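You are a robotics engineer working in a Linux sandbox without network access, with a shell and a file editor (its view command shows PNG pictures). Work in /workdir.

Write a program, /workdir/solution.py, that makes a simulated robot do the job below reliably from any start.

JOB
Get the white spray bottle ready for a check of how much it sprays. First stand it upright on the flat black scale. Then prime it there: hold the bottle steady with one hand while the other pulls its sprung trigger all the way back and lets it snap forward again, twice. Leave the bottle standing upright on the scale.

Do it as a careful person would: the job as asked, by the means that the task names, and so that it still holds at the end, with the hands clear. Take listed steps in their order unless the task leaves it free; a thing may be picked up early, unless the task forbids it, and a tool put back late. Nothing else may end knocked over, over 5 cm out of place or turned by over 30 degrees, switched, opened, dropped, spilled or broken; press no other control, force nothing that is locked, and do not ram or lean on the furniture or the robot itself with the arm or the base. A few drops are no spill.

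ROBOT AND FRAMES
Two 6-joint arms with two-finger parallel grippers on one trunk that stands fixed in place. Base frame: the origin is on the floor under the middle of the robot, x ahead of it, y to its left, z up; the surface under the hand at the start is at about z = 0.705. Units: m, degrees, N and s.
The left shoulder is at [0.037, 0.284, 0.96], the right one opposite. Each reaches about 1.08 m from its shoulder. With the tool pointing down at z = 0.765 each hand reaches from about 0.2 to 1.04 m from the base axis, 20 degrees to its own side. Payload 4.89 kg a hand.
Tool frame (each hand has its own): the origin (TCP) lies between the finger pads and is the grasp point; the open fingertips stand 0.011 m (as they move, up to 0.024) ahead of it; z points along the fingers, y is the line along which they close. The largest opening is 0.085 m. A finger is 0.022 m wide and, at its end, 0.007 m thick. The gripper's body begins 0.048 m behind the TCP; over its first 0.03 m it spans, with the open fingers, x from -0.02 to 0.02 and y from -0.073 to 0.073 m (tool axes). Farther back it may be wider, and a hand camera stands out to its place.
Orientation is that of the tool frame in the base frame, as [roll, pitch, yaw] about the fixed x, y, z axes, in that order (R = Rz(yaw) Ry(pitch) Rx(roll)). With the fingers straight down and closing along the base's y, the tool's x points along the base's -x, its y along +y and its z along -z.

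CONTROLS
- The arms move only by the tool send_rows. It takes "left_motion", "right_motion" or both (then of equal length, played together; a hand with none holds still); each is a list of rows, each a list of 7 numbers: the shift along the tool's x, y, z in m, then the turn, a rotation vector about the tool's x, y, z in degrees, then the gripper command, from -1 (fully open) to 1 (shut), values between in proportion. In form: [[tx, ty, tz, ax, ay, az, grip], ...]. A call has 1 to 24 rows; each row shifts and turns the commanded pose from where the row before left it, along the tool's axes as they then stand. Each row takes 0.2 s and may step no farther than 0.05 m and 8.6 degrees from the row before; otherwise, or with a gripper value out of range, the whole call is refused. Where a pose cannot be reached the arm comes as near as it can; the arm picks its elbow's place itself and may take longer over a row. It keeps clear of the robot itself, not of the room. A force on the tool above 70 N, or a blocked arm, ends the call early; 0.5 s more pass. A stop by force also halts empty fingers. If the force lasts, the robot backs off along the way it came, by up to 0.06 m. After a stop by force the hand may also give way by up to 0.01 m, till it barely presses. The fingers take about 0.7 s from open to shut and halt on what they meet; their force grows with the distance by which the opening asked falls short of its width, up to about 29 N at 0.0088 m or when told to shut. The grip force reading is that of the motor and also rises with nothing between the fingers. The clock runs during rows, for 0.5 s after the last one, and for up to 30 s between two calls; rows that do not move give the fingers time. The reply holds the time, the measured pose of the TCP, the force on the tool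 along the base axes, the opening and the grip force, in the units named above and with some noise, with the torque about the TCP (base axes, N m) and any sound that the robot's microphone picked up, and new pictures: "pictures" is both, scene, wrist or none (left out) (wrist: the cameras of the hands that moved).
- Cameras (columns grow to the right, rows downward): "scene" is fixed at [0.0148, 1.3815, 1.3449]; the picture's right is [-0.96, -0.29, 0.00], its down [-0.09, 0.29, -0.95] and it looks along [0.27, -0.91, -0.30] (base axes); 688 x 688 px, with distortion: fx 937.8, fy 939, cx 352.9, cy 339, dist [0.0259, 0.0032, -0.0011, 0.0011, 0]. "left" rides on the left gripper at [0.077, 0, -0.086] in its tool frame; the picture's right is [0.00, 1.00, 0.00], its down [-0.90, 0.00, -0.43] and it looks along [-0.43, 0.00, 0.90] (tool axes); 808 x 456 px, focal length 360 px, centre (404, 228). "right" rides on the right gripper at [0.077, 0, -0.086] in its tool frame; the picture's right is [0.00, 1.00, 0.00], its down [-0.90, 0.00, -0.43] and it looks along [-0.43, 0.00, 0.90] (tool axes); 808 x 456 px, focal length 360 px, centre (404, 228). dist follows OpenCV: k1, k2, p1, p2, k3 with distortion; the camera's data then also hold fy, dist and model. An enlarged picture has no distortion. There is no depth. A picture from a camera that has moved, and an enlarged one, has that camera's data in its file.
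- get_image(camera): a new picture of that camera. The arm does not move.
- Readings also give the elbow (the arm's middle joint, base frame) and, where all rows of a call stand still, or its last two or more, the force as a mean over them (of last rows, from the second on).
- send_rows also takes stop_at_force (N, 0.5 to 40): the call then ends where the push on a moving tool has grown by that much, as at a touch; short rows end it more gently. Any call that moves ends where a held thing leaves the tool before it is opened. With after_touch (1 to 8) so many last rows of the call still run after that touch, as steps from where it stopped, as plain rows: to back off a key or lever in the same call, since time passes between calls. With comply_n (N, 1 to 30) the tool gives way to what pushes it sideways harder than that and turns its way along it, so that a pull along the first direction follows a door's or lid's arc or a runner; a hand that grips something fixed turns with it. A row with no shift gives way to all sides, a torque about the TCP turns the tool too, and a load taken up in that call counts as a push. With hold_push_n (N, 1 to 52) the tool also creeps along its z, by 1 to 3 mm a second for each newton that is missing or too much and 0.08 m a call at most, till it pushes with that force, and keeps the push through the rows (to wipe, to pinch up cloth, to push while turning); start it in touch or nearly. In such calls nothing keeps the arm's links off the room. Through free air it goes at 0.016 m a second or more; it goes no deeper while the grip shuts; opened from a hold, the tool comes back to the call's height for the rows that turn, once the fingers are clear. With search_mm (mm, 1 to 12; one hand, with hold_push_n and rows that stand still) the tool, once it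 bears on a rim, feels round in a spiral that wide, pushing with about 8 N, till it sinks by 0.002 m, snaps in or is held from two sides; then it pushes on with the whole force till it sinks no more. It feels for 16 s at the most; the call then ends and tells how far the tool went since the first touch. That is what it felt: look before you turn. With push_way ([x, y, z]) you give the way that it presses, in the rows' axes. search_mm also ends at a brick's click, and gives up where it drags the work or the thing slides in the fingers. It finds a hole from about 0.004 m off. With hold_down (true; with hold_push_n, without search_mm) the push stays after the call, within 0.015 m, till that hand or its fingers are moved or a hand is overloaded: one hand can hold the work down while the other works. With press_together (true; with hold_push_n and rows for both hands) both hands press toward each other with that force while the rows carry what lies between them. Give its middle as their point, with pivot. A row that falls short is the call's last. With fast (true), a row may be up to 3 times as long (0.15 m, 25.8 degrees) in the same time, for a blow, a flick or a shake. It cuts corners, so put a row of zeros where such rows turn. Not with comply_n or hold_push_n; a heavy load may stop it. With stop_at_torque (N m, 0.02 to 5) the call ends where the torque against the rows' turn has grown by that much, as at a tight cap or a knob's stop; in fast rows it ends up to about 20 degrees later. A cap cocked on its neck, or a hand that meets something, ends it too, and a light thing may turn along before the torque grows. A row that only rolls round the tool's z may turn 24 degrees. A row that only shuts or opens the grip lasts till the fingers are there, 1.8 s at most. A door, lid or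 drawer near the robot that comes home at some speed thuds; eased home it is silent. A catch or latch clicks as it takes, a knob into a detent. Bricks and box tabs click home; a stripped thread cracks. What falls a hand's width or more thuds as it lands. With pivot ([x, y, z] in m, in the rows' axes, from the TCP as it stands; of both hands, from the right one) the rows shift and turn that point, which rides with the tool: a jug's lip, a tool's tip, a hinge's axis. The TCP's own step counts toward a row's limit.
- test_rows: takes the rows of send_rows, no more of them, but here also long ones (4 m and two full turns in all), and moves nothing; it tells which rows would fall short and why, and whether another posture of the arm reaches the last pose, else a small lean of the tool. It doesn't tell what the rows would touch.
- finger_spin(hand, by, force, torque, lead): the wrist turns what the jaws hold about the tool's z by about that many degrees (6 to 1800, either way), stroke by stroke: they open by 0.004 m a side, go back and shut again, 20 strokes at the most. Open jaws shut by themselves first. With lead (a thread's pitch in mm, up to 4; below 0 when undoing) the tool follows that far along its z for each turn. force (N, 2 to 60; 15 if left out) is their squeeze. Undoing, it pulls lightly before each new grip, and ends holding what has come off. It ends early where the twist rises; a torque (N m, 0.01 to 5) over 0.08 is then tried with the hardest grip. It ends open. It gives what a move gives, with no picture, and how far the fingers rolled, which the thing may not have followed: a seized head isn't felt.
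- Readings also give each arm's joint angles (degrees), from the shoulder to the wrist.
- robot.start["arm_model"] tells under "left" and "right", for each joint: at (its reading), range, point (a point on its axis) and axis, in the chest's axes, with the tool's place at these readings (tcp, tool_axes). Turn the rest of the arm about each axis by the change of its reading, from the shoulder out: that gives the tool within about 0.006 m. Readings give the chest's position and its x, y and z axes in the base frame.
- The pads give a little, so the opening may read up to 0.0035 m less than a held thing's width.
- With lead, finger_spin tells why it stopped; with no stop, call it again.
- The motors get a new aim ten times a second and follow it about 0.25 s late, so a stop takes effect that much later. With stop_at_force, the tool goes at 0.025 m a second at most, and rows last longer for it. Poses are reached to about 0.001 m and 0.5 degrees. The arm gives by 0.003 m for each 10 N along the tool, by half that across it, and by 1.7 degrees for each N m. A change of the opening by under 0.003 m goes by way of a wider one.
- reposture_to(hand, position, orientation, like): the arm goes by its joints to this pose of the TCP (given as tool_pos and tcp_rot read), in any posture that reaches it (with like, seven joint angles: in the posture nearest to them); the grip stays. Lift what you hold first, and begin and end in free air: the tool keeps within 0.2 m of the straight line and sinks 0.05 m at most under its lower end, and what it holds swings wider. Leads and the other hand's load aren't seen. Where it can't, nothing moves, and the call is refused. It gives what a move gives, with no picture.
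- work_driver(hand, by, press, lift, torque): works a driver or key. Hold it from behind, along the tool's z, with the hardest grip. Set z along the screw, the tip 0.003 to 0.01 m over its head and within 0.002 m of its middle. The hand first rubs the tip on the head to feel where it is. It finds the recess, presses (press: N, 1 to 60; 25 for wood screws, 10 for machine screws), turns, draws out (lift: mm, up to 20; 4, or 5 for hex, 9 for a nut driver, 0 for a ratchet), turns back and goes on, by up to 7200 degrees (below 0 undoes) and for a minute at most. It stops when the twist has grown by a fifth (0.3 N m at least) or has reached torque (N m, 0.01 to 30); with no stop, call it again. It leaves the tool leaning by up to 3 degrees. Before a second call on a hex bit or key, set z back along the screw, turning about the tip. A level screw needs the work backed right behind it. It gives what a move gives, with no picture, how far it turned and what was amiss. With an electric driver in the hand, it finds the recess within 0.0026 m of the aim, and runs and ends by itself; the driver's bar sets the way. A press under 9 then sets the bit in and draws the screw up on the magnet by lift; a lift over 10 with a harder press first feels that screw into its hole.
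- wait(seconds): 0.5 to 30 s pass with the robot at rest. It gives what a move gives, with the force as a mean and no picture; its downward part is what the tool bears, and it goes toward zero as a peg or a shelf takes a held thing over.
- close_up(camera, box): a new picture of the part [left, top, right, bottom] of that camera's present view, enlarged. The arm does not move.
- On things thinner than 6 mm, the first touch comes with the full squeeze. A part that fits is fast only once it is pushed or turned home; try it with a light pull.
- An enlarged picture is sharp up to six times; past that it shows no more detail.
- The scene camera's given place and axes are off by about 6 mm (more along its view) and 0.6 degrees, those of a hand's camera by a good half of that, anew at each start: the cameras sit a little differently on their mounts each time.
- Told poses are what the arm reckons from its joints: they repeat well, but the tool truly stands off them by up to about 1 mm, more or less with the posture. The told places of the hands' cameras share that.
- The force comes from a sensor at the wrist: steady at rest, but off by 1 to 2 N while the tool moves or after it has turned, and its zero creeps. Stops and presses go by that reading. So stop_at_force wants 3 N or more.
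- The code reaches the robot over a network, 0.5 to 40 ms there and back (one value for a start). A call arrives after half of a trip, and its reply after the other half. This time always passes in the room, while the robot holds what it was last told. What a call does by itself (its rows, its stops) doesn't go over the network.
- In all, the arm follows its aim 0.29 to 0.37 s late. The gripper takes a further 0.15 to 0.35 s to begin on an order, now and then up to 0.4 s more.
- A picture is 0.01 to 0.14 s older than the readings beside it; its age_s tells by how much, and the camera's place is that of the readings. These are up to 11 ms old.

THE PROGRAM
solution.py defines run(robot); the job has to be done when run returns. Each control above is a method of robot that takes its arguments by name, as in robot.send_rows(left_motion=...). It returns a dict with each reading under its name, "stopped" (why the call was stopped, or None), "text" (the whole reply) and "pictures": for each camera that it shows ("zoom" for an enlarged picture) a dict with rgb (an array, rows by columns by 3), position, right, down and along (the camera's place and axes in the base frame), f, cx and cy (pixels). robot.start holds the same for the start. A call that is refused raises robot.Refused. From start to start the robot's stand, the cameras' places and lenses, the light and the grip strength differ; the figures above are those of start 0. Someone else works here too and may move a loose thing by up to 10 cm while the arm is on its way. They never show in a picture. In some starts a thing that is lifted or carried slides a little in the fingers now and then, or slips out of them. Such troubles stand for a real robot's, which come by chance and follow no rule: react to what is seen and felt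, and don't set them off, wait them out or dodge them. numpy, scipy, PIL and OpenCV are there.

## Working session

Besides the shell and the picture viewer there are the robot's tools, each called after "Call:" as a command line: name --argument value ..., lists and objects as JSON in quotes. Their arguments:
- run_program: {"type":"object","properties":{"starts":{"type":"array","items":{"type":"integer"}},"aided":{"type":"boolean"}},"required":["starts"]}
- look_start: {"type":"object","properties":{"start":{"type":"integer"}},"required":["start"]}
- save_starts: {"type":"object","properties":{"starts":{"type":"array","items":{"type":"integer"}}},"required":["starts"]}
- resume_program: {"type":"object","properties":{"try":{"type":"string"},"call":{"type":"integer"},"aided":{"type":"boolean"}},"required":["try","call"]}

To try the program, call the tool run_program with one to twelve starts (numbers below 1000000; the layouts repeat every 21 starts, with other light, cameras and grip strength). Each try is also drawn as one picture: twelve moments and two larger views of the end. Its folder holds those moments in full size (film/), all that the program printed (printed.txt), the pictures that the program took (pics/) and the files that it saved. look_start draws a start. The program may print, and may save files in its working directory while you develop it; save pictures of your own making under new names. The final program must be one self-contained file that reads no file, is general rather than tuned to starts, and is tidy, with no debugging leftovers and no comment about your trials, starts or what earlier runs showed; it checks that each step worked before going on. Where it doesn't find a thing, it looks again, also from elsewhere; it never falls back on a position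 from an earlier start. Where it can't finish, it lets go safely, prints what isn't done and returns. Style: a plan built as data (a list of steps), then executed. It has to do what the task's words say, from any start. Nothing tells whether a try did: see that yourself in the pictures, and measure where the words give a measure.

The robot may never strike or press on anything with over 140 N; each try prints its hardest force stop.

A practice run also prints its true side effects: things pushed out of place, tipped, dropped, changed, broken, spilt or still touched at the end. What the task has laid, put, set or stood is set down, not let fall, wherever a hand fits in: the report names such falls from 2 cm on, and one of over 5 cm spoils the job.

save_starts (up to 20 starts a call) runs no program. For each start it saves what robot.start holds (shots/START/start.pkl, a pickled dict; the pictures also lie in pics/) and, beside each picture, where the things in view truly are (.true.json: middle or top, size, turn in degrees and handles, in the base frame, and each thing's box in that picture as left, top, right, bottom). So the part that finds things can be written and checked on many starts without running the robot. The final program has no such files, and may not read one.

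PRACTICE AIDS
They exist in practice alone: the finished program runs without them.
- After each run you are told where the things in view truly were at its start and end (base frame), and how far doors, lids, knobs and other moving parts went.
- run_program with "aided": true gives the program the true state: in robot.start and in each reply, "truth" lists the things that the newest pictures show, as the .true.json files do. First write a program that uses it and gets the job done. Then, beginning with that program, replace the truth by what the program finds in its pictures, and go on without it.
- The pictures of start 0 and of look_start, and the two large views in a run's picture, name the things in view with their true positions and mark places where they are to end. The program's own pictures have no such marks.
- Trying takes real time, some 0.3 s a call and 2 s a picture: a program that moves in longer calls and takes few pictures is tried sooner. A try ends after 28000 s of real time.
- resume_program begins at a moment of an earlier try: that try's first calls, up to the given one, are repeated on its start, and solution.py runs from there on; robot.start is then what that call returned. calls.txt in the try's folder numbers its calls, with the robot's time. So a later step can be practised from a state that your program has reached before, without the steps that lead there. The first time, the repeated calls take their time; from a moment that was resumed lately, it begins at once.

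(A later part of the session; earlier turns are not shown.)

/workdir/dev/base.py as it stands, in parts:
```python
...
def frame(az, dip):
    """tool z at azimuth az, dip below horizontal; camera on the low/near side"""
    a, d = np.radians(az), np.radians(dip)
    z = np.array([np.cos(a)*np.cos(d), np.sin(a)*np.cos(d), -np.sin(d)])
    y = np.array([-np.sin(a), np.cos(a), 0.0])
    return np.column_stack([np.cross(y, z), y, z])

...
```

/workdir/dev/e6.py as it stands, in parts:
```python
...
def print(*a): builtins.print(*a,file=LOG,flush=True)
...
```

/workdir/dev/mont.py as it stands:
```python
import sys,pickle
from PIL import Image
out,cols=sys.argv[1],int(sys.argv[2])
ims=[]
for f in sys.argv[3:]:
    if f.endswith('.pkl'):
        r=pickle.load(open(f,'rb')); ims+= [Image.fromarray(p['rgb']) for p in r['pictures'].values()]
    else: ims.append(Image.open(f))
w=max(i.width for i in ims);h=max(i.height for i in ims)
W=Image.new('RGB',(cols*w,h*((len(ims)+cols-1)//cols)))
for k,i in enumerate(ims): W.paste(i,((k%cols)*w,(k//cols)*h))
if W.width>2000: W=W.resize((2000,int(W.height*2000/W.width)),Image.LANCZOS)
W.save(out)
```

Call:
run_program --starts '[0,7,11,13,14,15,16,17]' --aided true

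```text
start 0: the program ran to its end; ended at 196 s after 148 calls; force stops 0; side effects: spray tipped; picture: runs/009_start0/film.png
truly, at the start (base frame, m): spray bottle middle [0.433, -0.1, 0.84], turned 180.0 degrees; kitchen scale pan top [0.627, 0.135, 0.723], turned 90.0 degrees; spray bottle trigger middle [0.469, -0.1, 0.93], turned to -0.0 degrees (shut 0.0, open 20.0); press lever middle [0.597, 0.399, 0.947], turned to -0.0 degrees (shut 0.0, open 110.0); press ram middle [0.63, 0.35, 0.86], slid to -0.0 (shut 0.0, open 0.048); lock plunger middle [0.558, -0.188, 0.714], turned -177.0 degrees; lock plunger middle [0.595, -0.204, 0.714], turned -98.0 degrees; white parts tray middle [0.582, -0.275, 0.712], turned 90.0 degrees; lock plunger middle [0.619, -0.212, 0.714], turned -112.0 degrees; lock plunger middle [0.632, -0.234, 0.714], turned 177.0 degrees; lock barrel middle [0.614, -0.328, 0.717], turned -152.0 degrees; lock plunger middle [0.607, -0.183, 0.714], turned 129.0 degrees; lock plunger middle [0.629, -0.191, 0.714], turned -136.0 degrees; lock barrel middle [0.572, -0.364, 0.717], turned -129.0 degrees; lock barrel middle [0.603, -0.35, 0.716], turned 108.0 degrees; lock barrel middle [0.63, -0.346, 0.717], turned 43.0 degrees
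truly, at the end (base frame, m): spray bottle middle [0.31, 0.199, 0.733], turned -64.0 degrees; kitchen scale pan top [0.627, 0.135, 0.723], turned 90.0 degrees; spray bottle trigger middle [0.213, 0.192, 0.733], turned to -0.0 degrees (shut 0.0, open 20.0); press ram middle [0.63, 0.35, 0.86], slid to -0.0 (shut 0.0, open 0.048); press lever middle [0.597, 0.399, 0.947], turned to -0.0 degrees (shut 0.0, open 110.0); kitchen scale middle [0.645, 0.135, 0.714], turned 90.0 degrees; cord lock middle [0.564, -0.024, 0.718], turned 40.0 degrees; blue sample tray middle [0.582, -0.06, 0.712], turned 90.0 degrees; cord lock middle [0.598, -0.078, 0.718], turned 130.0 degrees; cord lock button middle [0.607, -0.07, 0.715], slid to -0.0 (shut 0.0, open 0.004); cord lock middle [0.588, -0.114, 0.718], turned -70.0 degrees; cord lock middle [0.626, -0.087, 0.718], turned -175.0 degrees; cord lock middle [0.622, -0.112, 0.718], turned -120.0 degrees
truly, parts that move: spray bottle trigger turns from 0 (shut) to 20 (open) degrees: -0 at the start, -0 to -0 on the way, -0 at the end; press lever turns from 0 (shut) to 110 (open) degrees: -0 at the start, -0 to -0 on the way, -0 at the end; press ram slides from 0 (shut) to 48 (open) mm: -0 at the start, -0 to -0 on the way, -0 at the end; kitchen scale tare button slides from 0 (shut) to 2 (open) mm: -0 at the start, -0 to -0 on the way, -0 at the end; cord lock button slides from 0 (shut) to 4 (open) mm: -0 at the start, -0 to -0 on the way, -0 at the end; lock spring coils slides from 0 (shut) to 7 (open) mm: 0 at the start, 0 to 0 on the way, 0 at the end

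start 7: the program ran to its end; ended at 185 s after 146 calls; force stops 0; side effects: spray tipped; picture: runs/009_start7/film.png
truly, at the start (base frame, m): spray bottle middle [0.383, -0.05, 0.84], turned 180.0 degrees; kitchen scale pan top [0.577, 0.185, 0.723], turned 90.0 degrees; spray bottle trigger middle [0.419, -0.05, 0.93], turned to -0.0 degrees (shut 0.0, open 20.0); press ram middle [0.58, 0.4, 0.86], slid to -0.0 (shut 0.0, open 0.048); press lever middle [0.547, 0.449, 0.947], turned to -0.0 degrees (shut 0.0, open 110.0); kitchen scale tare button middle [0.681, 0.24, 0.724], slid to -0.0 (shut 0.0, open 0.002); kitchen scale middle [0.595, 0.185, 0.714], turned 90.0 degrees; lock plunger middle [0.582, -0.184, 0.714], turned 177.0 degrees; lock plunger middle [0.579, -0.141, 0.714], turned -136.0 degrees; lock plunger middle [0.569, -0.162, 0.714], turned -112.0 degrees; lock plunger middle [0.557, -0.133, 0.714], turned 129.0 degrees; lock plunger middle [0.545, -0.154, 0.714], turned -98.0 degrees; lock barrel middle [0.564, -0.278, 0.717], turned -152.0 degrees; cord lock middle [0.572, -0.062, 0.718], turned -120.0 degrees; lock barrel middle [0.58, -0.296, 0.717], turned 43.0 degrees; white parts tray middle [0.532, -0.225, 0.712], turned 90.0 degrees
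truly, at the end (base frame, m): spray bottle middle [0.306, 0.189, 0.757], turned -78.0 degrees; kitchen scale pan top [0.577, 0.185, 0.723], turned 90.0 degrees; spray bottle trigger middle [0.215, 0.192, 0.792], turned to -0.0 degrees (shut 0.0, open 20.0); kitchen scale middle [0.595, 0.185, 0.714], turned 90.0 degrees; press ram middle [0.58, 0.4, 0.86], slid to -0.0 (shut 0.0, open 0.048); blue sample tray middle [0.532, -0.01, 0.712], turned 90.0 degrees; press lever middle [0.547, 0.449, 0.947], turned to -0.0 degrees (shut 0.0, open 110.0); kitchen scale tare button middle [0.681, 0.24, 0.724], slid to -0.0 (shut 0.0, open 0.002); empty clear tub middle [0.688, 0.005, 0.738], turned 90.0 degrees
truly, parts that move: spray bottle trigger turns from 0 (shut) to 20 (open) degrees: -0 at the start, -0 to -0 on the way, -0 at the end; press ram slides from 0 (shut) to 48 (open) mm: -0 at the start, -0 to -0 on the way, -0 at the end; press lever turns from 0 (shut) to 110 (open) degrees: -0 at the start, -0 to -0 on the way, -0 at the end; kitchen scale tare button slides from 0 (shut) to 2 (open) mm: -0 at the start, -0 to -0 on the way, -0 at the end; cord lock button slides from 0 (shut) to 4 (open) mm: -0 at the start, -0 to -0 on the way, -0 at the end

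start 11: the program ran to its end; ended at 121 s after 116 calls; force stops 0; side effects: spray is still touched; picture: runs/009_start11/film.png
truly, at the start (base frame, m): spray bottle middle [0.383, -0.1, 0.84], turned -180.0 degrees; kitchen scale pan top [0.577, 0.135, 0.723], turned 90.0 degrees; spray bottle trigger middle [0.419, -0.1, 0.93], turned to -0.0 degrees (shut 0.0, open 20.0); press lever middle [0.547, 0.399, 0.947], turned to -0.0 degrees (shut 0.0, open 110.0); press ram middle [0.58, 0.35, 0.86], slid to -0.0 (shut 0.0, open 0.048); press counter reset key middle [0.614, 0.442, 0.855], slid to -0.0 (shut 0.0, open 0.002); lock barrel middle [0.582, -0.369, 0.717], turned -155.0 degrees; lock barrel middle [0.58, -0.346, 0.717], turned 43.0 degrees; lock barrel middle [0.559, -0.371, 0.716], turned -9.0 degrees; lock barrel middle [0.564, -0.328, 0.717], turned -152.0 degrees; lock barrel middle [0.553, -0.35, 0.716], turned 108.0 degrees; lock barrel middle [0.522, -0.364, 0.717], turned -129.0 degrees; lock plunger middle [0.582, -0.234, 0.714], turned 177.0 degrees; white parts tray middle [0.532, -0.275, 0.712], turned 90.0 degrees; lock plunger middle [0.569, -0.212, 0.714], turned -112.0 degrees; kitchen scale tare button middle [0.681, 0.19, 0.724], slid to -0.0 (shut 0.0, open 0.002)
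truly, at the end (base frame, m): spray bottle middle [0.579, 0.133, 0.858], turned 145.0 degrees; spray bottle trigger middle [0.609, 0.112, 0.948], turned to -0.0 degrees (shut 0.0, open 20.0); empty clear tub middle [0.688, -0.045, 0.738], turned 90.0 degrees; kitchen scale middle [0.595, 0.135, 0.714], turned 90.0 degrees; kitchen scale tare button middle [0.681, 0.19, 0.724], slid to -0.0 (shut 0.0, open 0.002); press ram middle [0.58, 0.35, 0.86], slid to -0.0 (shut 0.0, open 0.048); cord lock middle [0.57, -0.048, 0.718], turned -20.0 degrees; press lever middle [0.547, 0.399, 0.947], turned to -0.0 degrees (shut 0.0, open 110.0); cord lock button middle [0.566, -0.059, 0.715], slid to -0.0 (shut 0.0, open 0.004); cord lock button middle [0.575, -0.075, 0.715], slid to -0.0 (shut 0.0, open 0.004); cord lock middle [0.514, -0.024, 0.718], turned 40.0 degrees; cord lock button middle [0.522, -0.033, 0.715], slid to -0.0 (shut 0.0, open 0.004); cord lock button middle [0.557, -0.07, 0.715], slid to -0.0 (shut 0.0, open 0.004); cord lock middle [0.576, -0.087, 0.718], turned -175.0 degrees; cord lock middle [0.548, -0.078, 0.718], turned 130.0 degrees; blue sample tray middle [0.532, -0.06, 0.712], turned 90.0 degrees
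truly, parts that move: spray bottle trigger turns from 0 (shut) to 20 (open) degrees: -0 at the start, -0 to 10 on the way, -0 at the end; press lever turns from 0 (shut) to 110 (open) degrees: -0 at the start, -0 to -0 on the way, -0 at the end; press ram slides from 0 (shut) to 48 (open) mm: -0 at the start, -0 to -0 on the way, -0 at the end; press counter reset key slides from 0 (shut) to 2 (open) mm: -0 at the start, -0 to -0 on the way, -0 at the end; kitchen scale tare button slides from 0 (shut) to 2 (open) mm: -0 at the start, -0 to -0 on the way, -0 at the end; tally count key slides from 0 (shut) to 2 (open) mm: -0 at the start, -0 to -0 on the way, -0 at the end; cord lock button slides from 0 (shut) to 4 (open) mm: -0 at the start, -0 to -0 on the way, -0 at the end

start 13: the program ran to its end; ended at 157 s after 150 calls; force stops 0; side effects: spray is still touched; picture: runs/009_start13/film.png
truly, at the start (base frame, m): spray bottle middle [0.383, -0.05, 0.84], turned 180.0 degrees; kitchen scale pan top [0.577, 0.185, 0.723], turned 90.0 degrees; spray bottle trigger middle [0.419, -0.05, 0.93], turned to -0.0 degrees (shut 0.0, open 20.0); press lever middle [0.547, 0.449, 0.947], turned to -0.0 degrees (shut 0.0, open 110.0); press ram middle [0.58, 0.4, 0.86], slid to -0.0 (shut 0.0, open 0.048); lock barrel middle [0.58, -0.296, 0.717], turned 43.0 degrees; lock barrel middle [0.582, -0.319, 0.717], turned -155.0 degrees; lock barrel middle [0.564, -0.278, 0.717], turned -152.0 degrees; lock barrel middle [0.559, -0.321, 0.716], turned -9.0 degrees; lock barrel middle [0.553, -0.3, 0.716], turned 108.0 degrees; lock spring middle [0.571, -0.235, 0.711], turned 157.0 degrees; lock spring middle [0.58, -0.222, 0.711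], turned 160.0 degrees; lock barrel middle [0.522, -0.314, 0.717], turned -129.0 degrees; lock spring middle [0.531, -0.243, 0.711], turned -118.0 degrees; lock plunger middle [0.582, -0.184, 0.714], turned 177.0 degrees; lock spring middle [0.719, -0.235, 0.707], turned 108.0 degrees
truly, at the end (base frame, m): spray bottle middle [0.571, 0.186, 0.858], turned 145.0 degrees; spray bottle trigger middle [0.601, 0.164, 0.948], turned to -0.0 degrees (shut 0.0, open 20.0); kitchen scale middle [0.595, 0.185, 0.714], turned 90.0 degrees; empty clear tub middle [0.688, 0.005, 0.738], turned 90.0 degrees; kitchen scale tare button middle [0.681, 0.24, 0.724], slid to -0.0 (shut 0.0, open 0.002); press ram middle [0.58, 0.4, 0.86], slid to -0.0 (shut 0.0, open 0.048); cord lock middle [0.57, 0.002, 0.718], turned -20.0 degrees; press lever middle [0.547, 0.449, 0.947], turned to -0.0 degrees (shut 0.0, open 110.0); cord lock button middle [0.566, -0.009, 0.715], slid to -0.0 (shut 0.0, open 0.004); cord lock middle [0.514, 0.026, 0.718], turned 40.0 degrees; cord lock button middle [0.575, -0.025, 0.715], slid to -0.0 (shut 0.0, open 0.004); cord lock button middle [0.522, 0.017, 0.715], slid to -0.0 (shut 0.0, open 0.004); cord lock button middle [0.557, -0.02, 0.715], slid to -0.0 (shut 0.0, open 0.004); cord lock middle [0.576, -0.037, 0.718], turned -175.0 degrees; cord lock middle [0.548, -0.028, 0.718], turned 130.0 degrees; blue sample tray middle [0.532, -0.01, 0.712], turned 90.0 degrees
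truly, parts that move: spray bottle trigger turns from 0 (shut) to 20 (open) degrees: -0 at the start, -0 to 9.1 on the way, -0 at the end; press lever turns from 0 (shut) to 110 (open) degrees: -0 at the start, -0 to -0 on the way, -0 at the end; press ram slides from 0 (shut) to 48 (open) mm: -0 at the start, -0 to -0 on the way, -0 at the end; kitchen scale tare button slides from 0 (shut) to 2 (open) mm: -0 at the start, -0 to -0 on the way, -0 at the end; tally count key slides from 0 (shut) to 2 (open) mm: -0 at the start, -0 to -0 on the way, -0 at the end; tally reset key slides from 0 (shut) to 2 (open) mm: -0 at the start, -0 to -0 on the way, -0 at the end; cord lock button slides from 0 (shut) to 4 (open) mm: -0 at the start, -0 to -0 on the way, -0 at the end

start 14: the program ran to its end; ended at 120 s after 104 calls; force stops 0; side effects: spray is still touched; picture: runs/009_start14/film.png
truly, at the start (base frame, m): spray bottle middle [0.383, -0.1, 0.84], turned 180.0 degrees; kitchen scale pan top [0.577, 0.135, 0.723], turned 90.0 degrees; spray bottle trigger middle [0.419, -0.1, 0.93], turned to -0.0 degrees (shut 0.0, open 20.0); press lever middle [0.547, 0.399, 0.947], turned to -0.0 degrees (shut 0.0, open 110.0); press ram middle [0.58, 0.35, 0.86], slid to -0.0 (shut 0.0, open 0.048); white parts tray middle [0.532, -0.275, 0.712], turned 90.0 degrees; lock barrel middle [0.564, -0.328, 0.717], turned -152.0 degrees; lock barrel middle [0.522, -0.364, 0.717], turned -129.0 degrees; lock plunger middle [0.508, -0.188, 0.714], turned -177.0 degrees; lock plunger middle [0.545, -0.204, 0.714], turned -98.0 degrees; lock barrel middle [0.553, -0.35, 0.716], turned 108.0 degrees; lock plunger middle [0.569, -0.212,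 0.714], turned -112.0 degrees; lock plunger middle [0.582, -0.234, 0.714], turned 177.0 degrees; lock barrel middle [0.58, -0.346, 0.717], turned 43.0 degrees; lock barrel middle [0.559, -0.371, 0.716], turned -9.0 degrees; lock plunger middle [0.557, -0.183, 0.714], turned 129.0 degrees
truly, at the end (base frame, m): spray bottle middle [0.578, 0.133, 0.858], turned 145.0 degrees; spray bottle trigger middle [0.608, 0.112, 0.948], turned to -0.0 degrees (shut 0.0, open 20.0); empty clear tub middle [0.688, -0.045, 0.738], turned 90.0 degrees; kitchen scale middle [0.595, 0.135, 0.714], turned 90.0 degrees; kitchen scale tare button middle [0.681, 0.19, 0.724], slid to -0.0 (shut 0.0, open 0.002); press ram middle [0.58, 0.35, 0.86], slid to -0.0 (shut 0.0, open 0.048); cord lock middle [0.57, -0.048, 0.718], turned -20.0 degrees; press lever middle [0.547, 0.399, 0.947], turned to -0.0 degrees (shut 0.0, open 110.0); cord lock button middle [0.566, -0.059, 0.715], slid to -0.0 (shut 0.0, open 0.004); cord lock button middle [0.575, -0.075, 0.715], slid to -0.0 (shut 0.0, open 0.004); cord lock middle [0.514, -0.024, 0.718], turned 40.0 degrees; cord lock button middle [0.522, -0.033, 0.715], slid to -0.0 (shut 0.0, open 0.004); cord lock button middle [0.557, -0.07, 0.715], slid to -0.0 (shut 0.0, open 0.004); cord lock middle [0.576, -0.087, 0.718], turned -175.0 degrees; cord lock middle [0.548, -0.078, 0.718], turned 130.0 degrees; blue sample tray middle [0.532, -0.06, 0.712], turned 90.0 degrees
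truly, parts that move: spray bottle trigger turns from 0 (shut) to 20 (open) degrees: -0 at the start, -0 to 10.7 on the way, -0 at the end; press lever turns from 0 (shut) to 110 (open) degrees: -0 at the start, -0 to -0 on the way, -0 at the end; press ram slides from 0 (shut) to 48 (open) mm: -0 at the start, -0 to -0 on the way, -0 at the end; kitchen scale tare button slides from 0 (shut) to 2 (open) mm: -0 at the start, -0 to -0 on the way, -0 at the end; cord lock button slides from 0 (shut) to 4 (open) mm: -0 at the start, -0 to -0 on the way, -0 at the end

start 15: the program ran to its end; ended at 90 s after 81 calls; force stops 0; side effects: spray is still touched; picture: runs/009_start15/film.png
truly, at the start (base frame, m): spray bottle middle [0.433, -0.1, 0.84], turned -180.0 degrees; kitchen scale pan top [0.627, 0.135, 0.723], turned 90.0 degrees; spray bottle trigger middle [0.469, -0.1, 0.93], turned to -0.0 degrees (shut 0.0, open 20.0); press lever middle [0.597, 0.399, 0.947], turned to -0.0 degrees (shut 0.0, open 110.0); press ram middle [0.63, 0.35, 0.86], slid to -0.0 (shut 0.0, open 0.048); kitchen scale tare button middle [0.731, 0.19, 0.724], slid to -0.0 (shut 0.0, open 0.002); kitchen scale middle [0.645, 0.135, 0.714], turned 90.0 degrees; lock barrel middle [0.614, -0.328, 0.717], turned -152.0 degrees; lock barrel middle [0.63, -0.346, 0.717], turned 43.0 degrees; lock barrel middle [0.632, -0.369, 0.717], turned -155.0 degrees; lock barrel middle [0.603, -0.35, 0.716], turned 108.0 degrees; lock barrel middle [0.609, -0.371, 0.716], turned -9.0 degrees; lock barrel middle [0.572, -0.364, 0.717], turned -129.0 degrees; lock plunger middle [0.632, -0.234, 0.714], turned 177.0 degrees; white parts tray middle [0.582, -0.275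, 0.712], turned 90.0 degrees; lock plunger middle [0.619, -0.212, 0.714], turned -112.0 degrees
truly, at the end (base frame, m): spray bottle middle [0.629, 0.136, 0.858], turned 145.0 degrees; spray bottle trigger middle [0.659, 0.115, 0.948], turned to -0.0 degrees (shut 0.0, open 20.0); kitchen scale middle [0.645, 0.135, 0.714], turned 90.0 degrees; empty clear tub middle [0.738, -0.045, 0.738], turned 90.0 degrees; kitchen scale tare button middle [0.731, 0.19, 0.724], slid to -0.0 (shut 0.0, open 0.002); press ram middle [0.63, 0.35, 0.86], slid to -0.0 (shut 0.0, open 0.048); cord lock middle [0.62, -0.048, 0.718], turned -20.0 degrees; press lever middle [0.597, 0.399, 0.947], turned to -0.0 degrees (shut 0.0, open 110.0); cord lock button middle [0.616, -0.059, 0.715], slid to -0.0 (shut 0.0, open 0.004); cord lock button middle [0.625, -0.075, 0.715], slid to -0.0 (shut 0.0, open 0.004); cord lock middle [0.564, -0.024, 0.718], turned 40.0 degrees; cord lock button middle [0.572, -0.033, 0.715], slid to -0.0 (shut 0.0, open 0.004); cord lock button middle [0.607, -0.07, 0.715], slid to -0.0 (shut 0.0, open 0.004); cord lock middle [0.626, -0.087, 0.718], turned -175.0 degrees; cord lock middle [0.598, -0.078, 0.718], turned 130.0 degrees; blue sample tray middle [0.582, -0.06, 0.712], turned 90.0 degrees
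truly, parts that move: spray bottle trigger turns from 0 (shut) to 20 (open) degrees: -0 at the start, -0 to 9.4 on the way, -0 at the end; press lever turns from 0 (shut) to 110 (open) degrees: -0 at the start, -0 to -0 on the way, -0 at the end; press ram slides from 0 (shut) to 48 (open) mm: -0 at the start, -0 to -0 on the way, -0 at the end; kitchen scale tare button slides from 0 (shut) to 2 (open) mm: -0 at the start, -0 to -0 on the way, -0 at the end; cord lock button slides from 0 (shut) to 4 (open) mm: -0 at the start, -0 to -0 on the way, -0 at the end

start 16: the program ran to its end; ended at 94 s after 80 calls; force stops 0; side effects: spray is still touched; picture: runs/009_start16/film.png
truly, at the start (base frame, m): spray bottle middle [0.383, -0.05, 0.84], turned 180.0 degrees; kitchen scale pan top [0.577, 0.185, 0.723], turned 90.0 degrees; spray bottle trigger middle [0.419, -0.05, 0.93], turned to -0.0 degrees (shut 0.0, open 20.0); press lever middle [0.547, 0.449, 0.947], turned to -0.0 degrees (shut 0.0, open 110.0); press ram middle [0.58, 0.4, 0.86], slid to -0.0 (shut 0.0, open 0.048); lock plunger middle [0.545, -0.154, 0.714], turned -98.0 degrees; lock plunger middle [0.569, -0.162, 0.714], turned -112.0 degrees; lock plunger middle [0.582, -0.184, 0.714], turned 177.0 degrees; lock plunger middle [0.508, -0.138, 0.714], turned -177.0 degrees; white parts tray middle [0.532, -0.225, 0.712], turned 90.0 degrees; lock barrel middle [0.564, -0.278, 0.717], turned -152.0 degrees; lock plunger middle [0.557, -0.133, 0.714], turned 129.0 degrees; lock plunger middle [0.579, -0.141, 0.714], turned -136.0 degrees; lock barrel middle [0.553, -0.3, 0.716], turned 108.0 degrees; lock barrel middle [0.58, -0.296, 0.717], turned 43.0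 degrees; lock barrel middle [0.522, -0.314, 0.717], turned -129.0 degrees
truly, at the end (base frame, m): spray bottle middle [0.572, 0.188, 0.858], turned 145.0 degrees; spray bottle trigger middle [0.602, 0.167, 0.948], turned to -0.0 degrees (shut 0.0, open 20.0); kitchen scale middle [0.595, 0.185, 0.714], turned 90.0 degrees; empty clear tub middle [0.688, 0.005, 0.738], turned 90.0 degrees; press ram middle [0.58, 0.4, 0.86], slid to -0.0 (shut 0.0, open 0.048); kitchen scale tare button middle [0.681, 0.24, 0.724], slid to -0.0 (shut 0.0, open 0.002); cord lock middle [0.57, 0.002, 0.718], turned -20.0 degrees; cord lock button middle [0.566, -0.009, 0.715], slid to -0.0 (shut 0.0, open 0.004); cord lock middle [0.514, 0.026, 0.718], turned 40.0 degrees; cord lock button middle [0.575, -0.025, 0.715], slid to -0.0 (shut 0.0, open 0.004); cord lock button middle [0.522, 0.017, 0.715], slid to -0.0 (shut 0.0, open 0.004); cord lock button middle [0.557, -0.02, 0.715], slid to -0.0 (shut 0.0, open 0.004); cord lock middle [0.576, -0.037, 0.718], turned -175.0 degrees; cord lock middle [0.548, -0.028, 0.718], turned 130.0 degrees; blue sample tray middle [0.532, -0.01, 0.712], turned 90.0 degrees; cord lock middle [0.572, -0.062, 0.718], turned -120.0 degrees
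truly, parts that move: spray bottle trigger turns from 0 (shut) to 20 (open) degrees: -0 at the start, -0 to 10.4 on the way, -0 at the end; press lever turns from 0 (shut) to 110 (open) degrees: -0 at the start, -0 to -0 on the way, -0 at the end; press ram slides from 0 (shut) to 48 (open) mm: -0 at the start, -0 to -0 on the way, -0 at the end; kitchen scale tare button slides from 0 (shut) to 2 (open) mm: -0 at the start, -0 to -0 on the way, -0 at the end; cord lock button slides from 0 (shut) to 4 (open) mm: -0 at the start, -0 to -0 on the way, -0 at the end

start 17: the program ran to its end; ended at 203 s after 184 calls; force stops 0; side effects: spray is still touched; picture: runs/009_start17/film.png
truly, at the start (base frame, m): spray bottle middle [0.383, -0.1, 0.84], turned -180.0 degrees; kitchen scale pan top [0.577, 0.135, 0.723], turned 90.0 degrees; spray bottle trigger middle [0.419, -0.1, 0.93], turned to -0.0 degrees (shut 0.0, open 20.0); press lever middle [0.547, 0.399, 0.947], turned to -0.0 degrees (shut 0.0, open 110.0); press ram middle [0.58, 0.35, 0.86], slid to -0.0 (shut 0.0, open 0.048); lock barrel middle [0.58, -0.346, 0.717], turned 43.0 degrees; lock barrel middle [0.582, -0.369, 0.717], turned -155.0 degrees; lock barrel middle [0.564, -0.328, 0.717], turned -152.0 degrees; lock barrel middle [0.559, -0.371, 0.716], turned -9.0 degrees; lock barrel middle [0.553, -0.35, 0.716], turned 108.0 degrees; lock barrel middle [0.522, -0.364, 0.717], turned -129.0 degrees; lock plunger middle [0.582, -0.234, 0.714], turned 177.0 degrees; white parts tray middle [0.532, -0.275, 0.712], turned 90.0 degrees; lock plunger middle [0.569, -0.212, 0.714], turned -112.0 degrees; lock plunger middle [0.579, -0.191, 0.714], turned -136.0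 degrees; lock plunger middle [0.545, -0.204, 0.714], turned -98.0 degrees
truly, at the end (base frame, m): spray bottle middle [0.544, 0.135, 0.858], turned 180.0 degrees; kitchen scale pan top [0.577, 0.135, 0.723], turned 90.0 degrees; spray bottle trigger middle [0.581, 0.135, 0.948], turned to -0.0 degrees (shut 0.0, open 20.0); kitchen scale tare button middle [0.681, 0.19, 0.724], slid to -0.0 (shut 0.0, open 0.002); kitchen scale middle [0.595, 0.135, 0.714], turned 90.0 degrees; press ram middle [0.58, 0.35, 0.86], slid to -0.0 (shut 0.0, open 0.048); press lever middle [0.547, 0.399, 0.947], turned to -0.0 degrees (shut 0.0, open 110.0); empty clear tub middle [0.688, -0.045, 0.738], turned 90.0 degrees; cord lock middle [0.57, -0.048, 0.718], turned -20.0 degrees; cord lock middle [0.514, -0.024, 0.718], turned 40.0 degrees; cord lock button middle [0.566, -0.059, 0.715], slid to -0.0 (shut 0.0, open 0.004); cord lock button middle [0.522, -0.033, 0.715], slid to -0.0 (shut 0.0, open 0.004); cord lock button middle [0.575, -0.075, 0.715], slid to -0.0 (shut 0.0, open 0.004); cord lock button middle [0.557, -0.07, 0.715], slid to -0.0 (shut 0.0, open 0.004); cord lock middle [0.576, -0.087, 0.718], turned -175.0 degrees; cord lock middle [0.548, -0.078, 0.718], turned 130.0 degrees
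truly, parts that move: spray bottle trigger turns from 0 (shut) to 20 (open) degrees: -0 at the start, -0 to 10.6 on the way, -0 at the end; press lever turns from 0 (shut) to 110 (open) degrees: -0 at the start, -0 to -0 on the way, -0 at the end; press ram slides from 0 (shut) to 48 (open) mm: -0 at the start, -0 to -0 on the way, -0 at the end; kitchen scale tare button slides from 0 (shut) to 2 (open) mm: -0 at the start, -0 to -0 on the way, -0 at the end; cord lock button slides from 0 (shut) to 4 (open) mm: -0 at the start, -0 to -0 on the way, -0 at the end
```

```bash
cd /workdir && cat > dev/lg.py <<'E'
import re,sys
def parse(f):
    out=[]
    for l in open(f):
        m=re.match(r'([\d.]+) (left|right) \[(.*?)\] \[(.*?)\] F \[(.*?)\] T \[(.*?)\] op ([\d.]+) ([-\d.]+) \[.*?\] (.*)',l)
        if m:
            p=[int(round(float(v)*1000)) for v in m[3].split(',')]
            out.append(f"{m[1]} {m[2][0]} {p} y{float(m[4].split(',')[2]):.0f} F[{m[5]}] o{float(m[7])*1000:.0f} {m[9].replace('None []','').replace('the force on the tool changed by as much as was asked','FORCE')[:int(sys.argv[4]) if len(sys.argv)>4 else 44]}".replace(', ',' '))
        elif l.startswith('    bottle'):
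            m=re.match(r'    bottle \[(.*?)\] ([-\d.]+) (\d+)',l); p=[int(round(float(v)*1000)) for v in m[1].split(',')]
            s=f" | b {p[0]} {p[1]} z{p[2]-840} y{float(m[2]):.0f} t{m[3]}"
            if out and not out[-1].endswith(s): out[-1]+=s
    return out
L=parse(sys.argv[1])
if sys.argv[2]=='tip':
    i=next(i for i,l in enumerate(L) if re.search(r' t[1-9]\d',l)); print('\n'.join(L[i-int(sys.argv[3]):i+2]))
else: print('\n'.join(L[int(sys.argv[2]):int(sys.argv[3]) or None]))
E
python3 dev/lg.py runs/009_start0/log.txt tip 7; echo; python3 dev/lg.py runs/009_start7/log.txt tip 7; echo; python3 dev/lg.py runs/009_start15/log.txt -5 0 260
```

```text
79.2 l [439 71 986] y-155 F[-0.9 -0.7 -7.0] o24  | b 444 73 z28 y-155 t0
81.7 l [439 116 987] y-172 F[-0.4 -0.3 -8.4] o24  | b 443 117 z29 y-172 t0
83.1 l [440 135 986] y-180 F[-0.5 -0.1 -7.5] o24  | b 443 135 z28 y-180 t0
85.6 l [484 135 986] y-180 F[0.1 -0.1 -7.6] o24  | b 489 135 z29 y-180 t0
88.0 l [529 135 986] y180 F[-0.3 -0.4 -8.6] o24  | b 533 136 z28 y180 t0
89.2 l [533 134 987] y-180 F[0.2 0.3 -8.0] o24 stopped in row 1 (left hand): FORCE; the com | b 536 135 z25 y-180 t1
90.7 l [533 134 980] y-180 F[0.2 0.5 -1.0] o24  | b 536 135 z18 y-180 t1
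93.4 l [533 134 981] y-180 F[1.1 0.7 0.5] o85  | b 303 159 z-100 y-56 t108
94.7 l [533 135 1077] y-180 F[0.3 0.5 -0.4] o85  | b 310 199 z-107 y-64 t91

59.5 l [375 74 986] y152 F[0.8 0.3 -7.2] o24  | b 380 71 z28 y152 t0
61.9 l [375 120 986] y164 F[0.4 -0.3 -8.5] o24  | b 380 118 z28 y163 t0
64.3 l [375 164 986] y175 F[0.0 1.0 -8.7] o24  | b 380 163 z28 y175 t0
65.8 l [375 185 985] y180 F[0.5 -0.7 -7.3] o24  | b 380 184 z28 y180 t0
68.3 l [421 185 986] y-180 F[-0.2 0.4 -8.5] o24  | b 426 185 z28 y-180 t0
70.5 l [452 185 986] y180 F[0.7 1.1 -7.9] o24 stopped in row 5 (left hand): FORCE; the com | b 456 185 z21 y180 t1
71.5 l [452 185 983] y180 F[-0.2 1.3 -1.1] o24  | b 456 185 z18 y180 t1
73.8 l [452 185 983] y180 F[0.3 0.2 0.0] o85  | b 306 189 z-83 y-78 t91
75.0 l [452 185 1077] y180 F[0.2 0.1 -0.1] o85  | b 306 189 z-83 y-78 t91

84.9 r [689 88 935] y-124 F[0.9 -2.9 -0.7] o0 
87.7 r [666 104 933] y-126 F[6.1 -4.2 -1.3] o0 stopped in row 12 (right hand): FORCE; the commanded pose now lies on the row's line as far along as the tool got ['heard: click']
89.0 r [666 104 933] y-126 F[7.4 -3.4 -3.7] o0 
89.0 l [624 139 976] y145 F[-7.9 5.3 1.5] o24 
89.8 r [713 72 935] y-125 F[-0.2 1.0 0.3] o0  | b 629 136 z18 y145 t0
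```

```bash
cd /workdir && for s in 0 7 11 13 14 15 16 17; do echo == $s; python3 dev/lg.py runs/009_start$s/log.txt 0 0 | python3 -c "
import sys,re
L=sys.stdin.read().split('\n'); off=None; o=[]
for l in L:
    m=re.match(r'([\d.]+) l \[(\d+) (-?\d+) (\d+)\].*F\[\S+ \S+ (\S+)\] o(\d+) (.*)\| b (\d+) (-?\d+) z(-?\d+) y\S+ t(\d+)',l)
    if not m: 
        if ' o85' in l: off=None
        m=re.match(r'([\d.]+) l \[(\d+) (-?\d+) (\d+)\].* o24',l)
        if m and off is None: off=int(m[4])-705-lastz
        continue
    lastz=int(m[10])
    if int(m[6])>60: off=None; continue
    c=int(m[4])-705-int(m[10])
    if int(m[11])>50: break
    if off is not None and (c-off>2 or 'stopped' in m[7]): o.append(f't{m[1]} slid{c-off} z{m[10]} Fz{m[5]} o{m[6]} t{m[11]} '+('STOP' if 'stopped' in m[7] else ''))
    off=c
print('; '.join(o))
"; done; python3 dev/mont.py pics/a.png 4 runs/009_start{0,7,11,13,14,15,16,17}/d00_watch.pkl runs/009_start{11,13,14,17}/d02_hover.pkl  runs/009_start{11,13,14,17}/d06_held.pkl
```

```text
== 0
t14.4 slid7 z13 Fz-7.5 o24 t1 STOP; t64.0 slid4 z25 Fz-7.0 o24 t1 STOP; t89.2 slid4 z25 Fz-8.0 o24 t1 STOP
== 7
t16.5 slid3 z0 Fz3.3 o24 t1 ; t29.6 slid19 z0 Fz0.1 o26 t0 STOP; t70.5 slid7 z21 Fz-7.9 o24 t1 STOP
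== 11
t12.0 slid22 z0 Fz5.2 o24 t0 ; t24.8 slid2 z18 Fz-7.1 o24 t0 STOP; t77.9 slid31 z0 Fz-0.5 o25 t0 STOP
== 13
t13.7 slid21 z0 Fz0.6 o27 t0 STOP; t23.4 slid5 z15 Fz-7.9 o24 t1 ; t52.8 slid22 z0 Fz0.3 o28 t0 STOP; t65.4 slid6 z14 Fz-7.8 o24 t1 STOP; t102.5 slid16 z10 Fz-7.7 o24 t1 ; t112.7 slid24 z4 Fz-8.0 o24 t0 
== 14
t30.0 slid23 z0 Fz-1.1 o24 t0 ; t71.4 slid4 z22 Fz-7.4 o24 t1 STOP
== 15

== 16

== 17
t12.3 slid23 z0 Fz7.6 o24 t1 ; t23.9 slid23 z0 Fz-2.4 o24 t1 ; t36.4 slid17 z0 Fz-3.6 o24 t1 ; t48.7 slid18 z0 Fz-4.0 o24 t0 ; t109.0 slid24 z2 Fz-2.4 o24 t1 ; t121.3 slid28 z0 Fz0.9 o28 t1 STOP; t132.6 slid29 z0 Fz2.8 o25 t1 ; t156.2 slid1 z26 Fz-8.1 o24 t1 STOP; t171.1 slid12 z18 Fz0.4 o26 t0 STOP; t181.6 slid10 z18 Fz0.0 o24 t0 
```

View /workdir/pics/a.png

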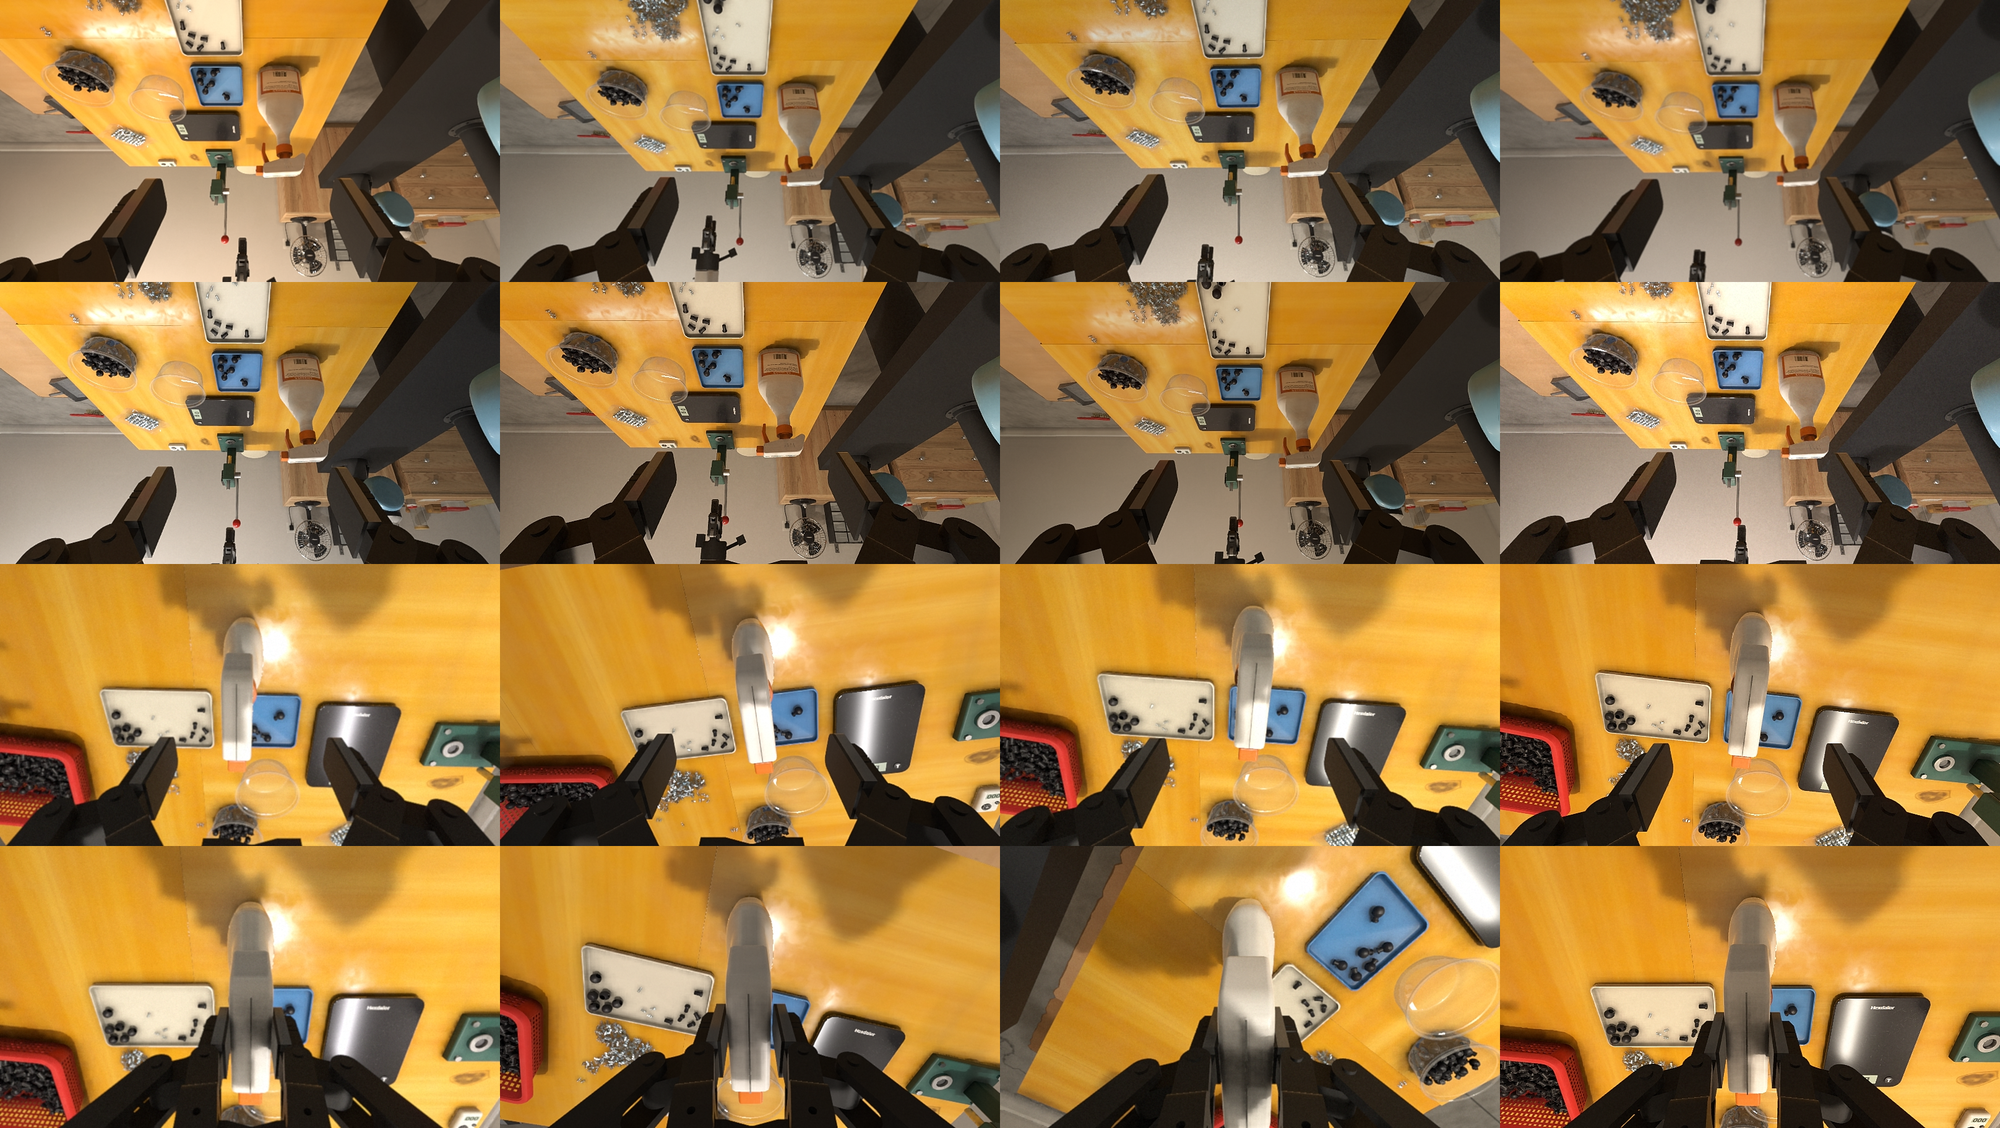

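```bash
cd /workdir
cat > dev/data.py <<'E'
import pickle,glob,re,numpy as np
from scipy.spatial.transform import Rotation as Rot
def truth(r):
    T={}
    for t in r.get('truth',[]): T.setdefault(t['name'],t)
    b=T.get('spray bottle')
    if b is None: return None,T
    a=np.radians(b['yaw']+180)
    return dict(foot=np.array([b['centre'][0]-0.003*np.cos(a), b['centre'][1]-0.003*np.sin(a), b['centre'][2]-0.135]), yaw=(b['yaw']+360)%360-180, tilt=b['tilt']),T
def load(kinds,pat='runs/009_*'):
    for f in sorted(glob.glob(f'/workdir/{pat}/d*.pkl')):
        k=re.search(r'd\d+_(\w+).pkl',f)[1]
        if k not in kinds: continue
        r=pickle.load(open(f,'rb')); b,T=truth(r)
        if b is None or b['tilt']>20: continue
        (h,p),=r['pictures'].items()
        yield f.split('runs/')[1],h,p,r['state'],b,T
E
cat > dev/col.py <<'E'
import sys; sys.path.insert(0,'/workdir/dev')
from data import *
import cv2
ims=[]
for n,(f,h,p,st,b,T) in enumerate(load(['watch','high','front'])):
    im=cv2.GaussianBlur(p['rgb'].astype('f4'),(0,0),0.8); R,G,B=im[...,0],im[...,1],im[...,2]
    s=(R-B)/(R+8); hh=(G-B)/np.maximum(R-B,8)
    m=(s>0.55)&(hh>0.25); ht=np.median(hh[m]); stt=np.median(s[m])
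    if n%9==0:
        print(f,round(ht,2),round(stt,2))
        a=cv2.applyColorMap(np.clip(hh/0.8*255,0,255).astype('u1'),cv2.COLORMAP_TURBO)[...,::-1]*(s>0.4)[...,None]
        c=cv2.applyColorMap(np.clip(s*255,0,255).astype('u1'),cv2.COLORMAP_TURBO)[...,::-1]
        ims.append(np.hstack([p['rgb'],a,c]))
W=np.vstack(ims); cv2.imwrite('/workdir/pics/a.png',cv2.resize(W,None,fx=.6,fy=.6,interpolation=cv2.INTER_AREA)[...,::-1])
E
python3 dev/col.py
```

```text
009_start0/d00_watch.pkl 0.59 0.73
009_start11/d16_high.pkl 0.63 0.72
009_start13/d16_high.pkl 0.61 0.72
009_start14/d08_high.pkl 0.62 0.74
009_start15/d08_high.pkl 0.72 0.71
009_start16/d08_high.pkl 0.63 0.75
009_start17/d24_high.pkl 0.6 0.75
009_start7/d08_high.pkl 0.62 0.74
```

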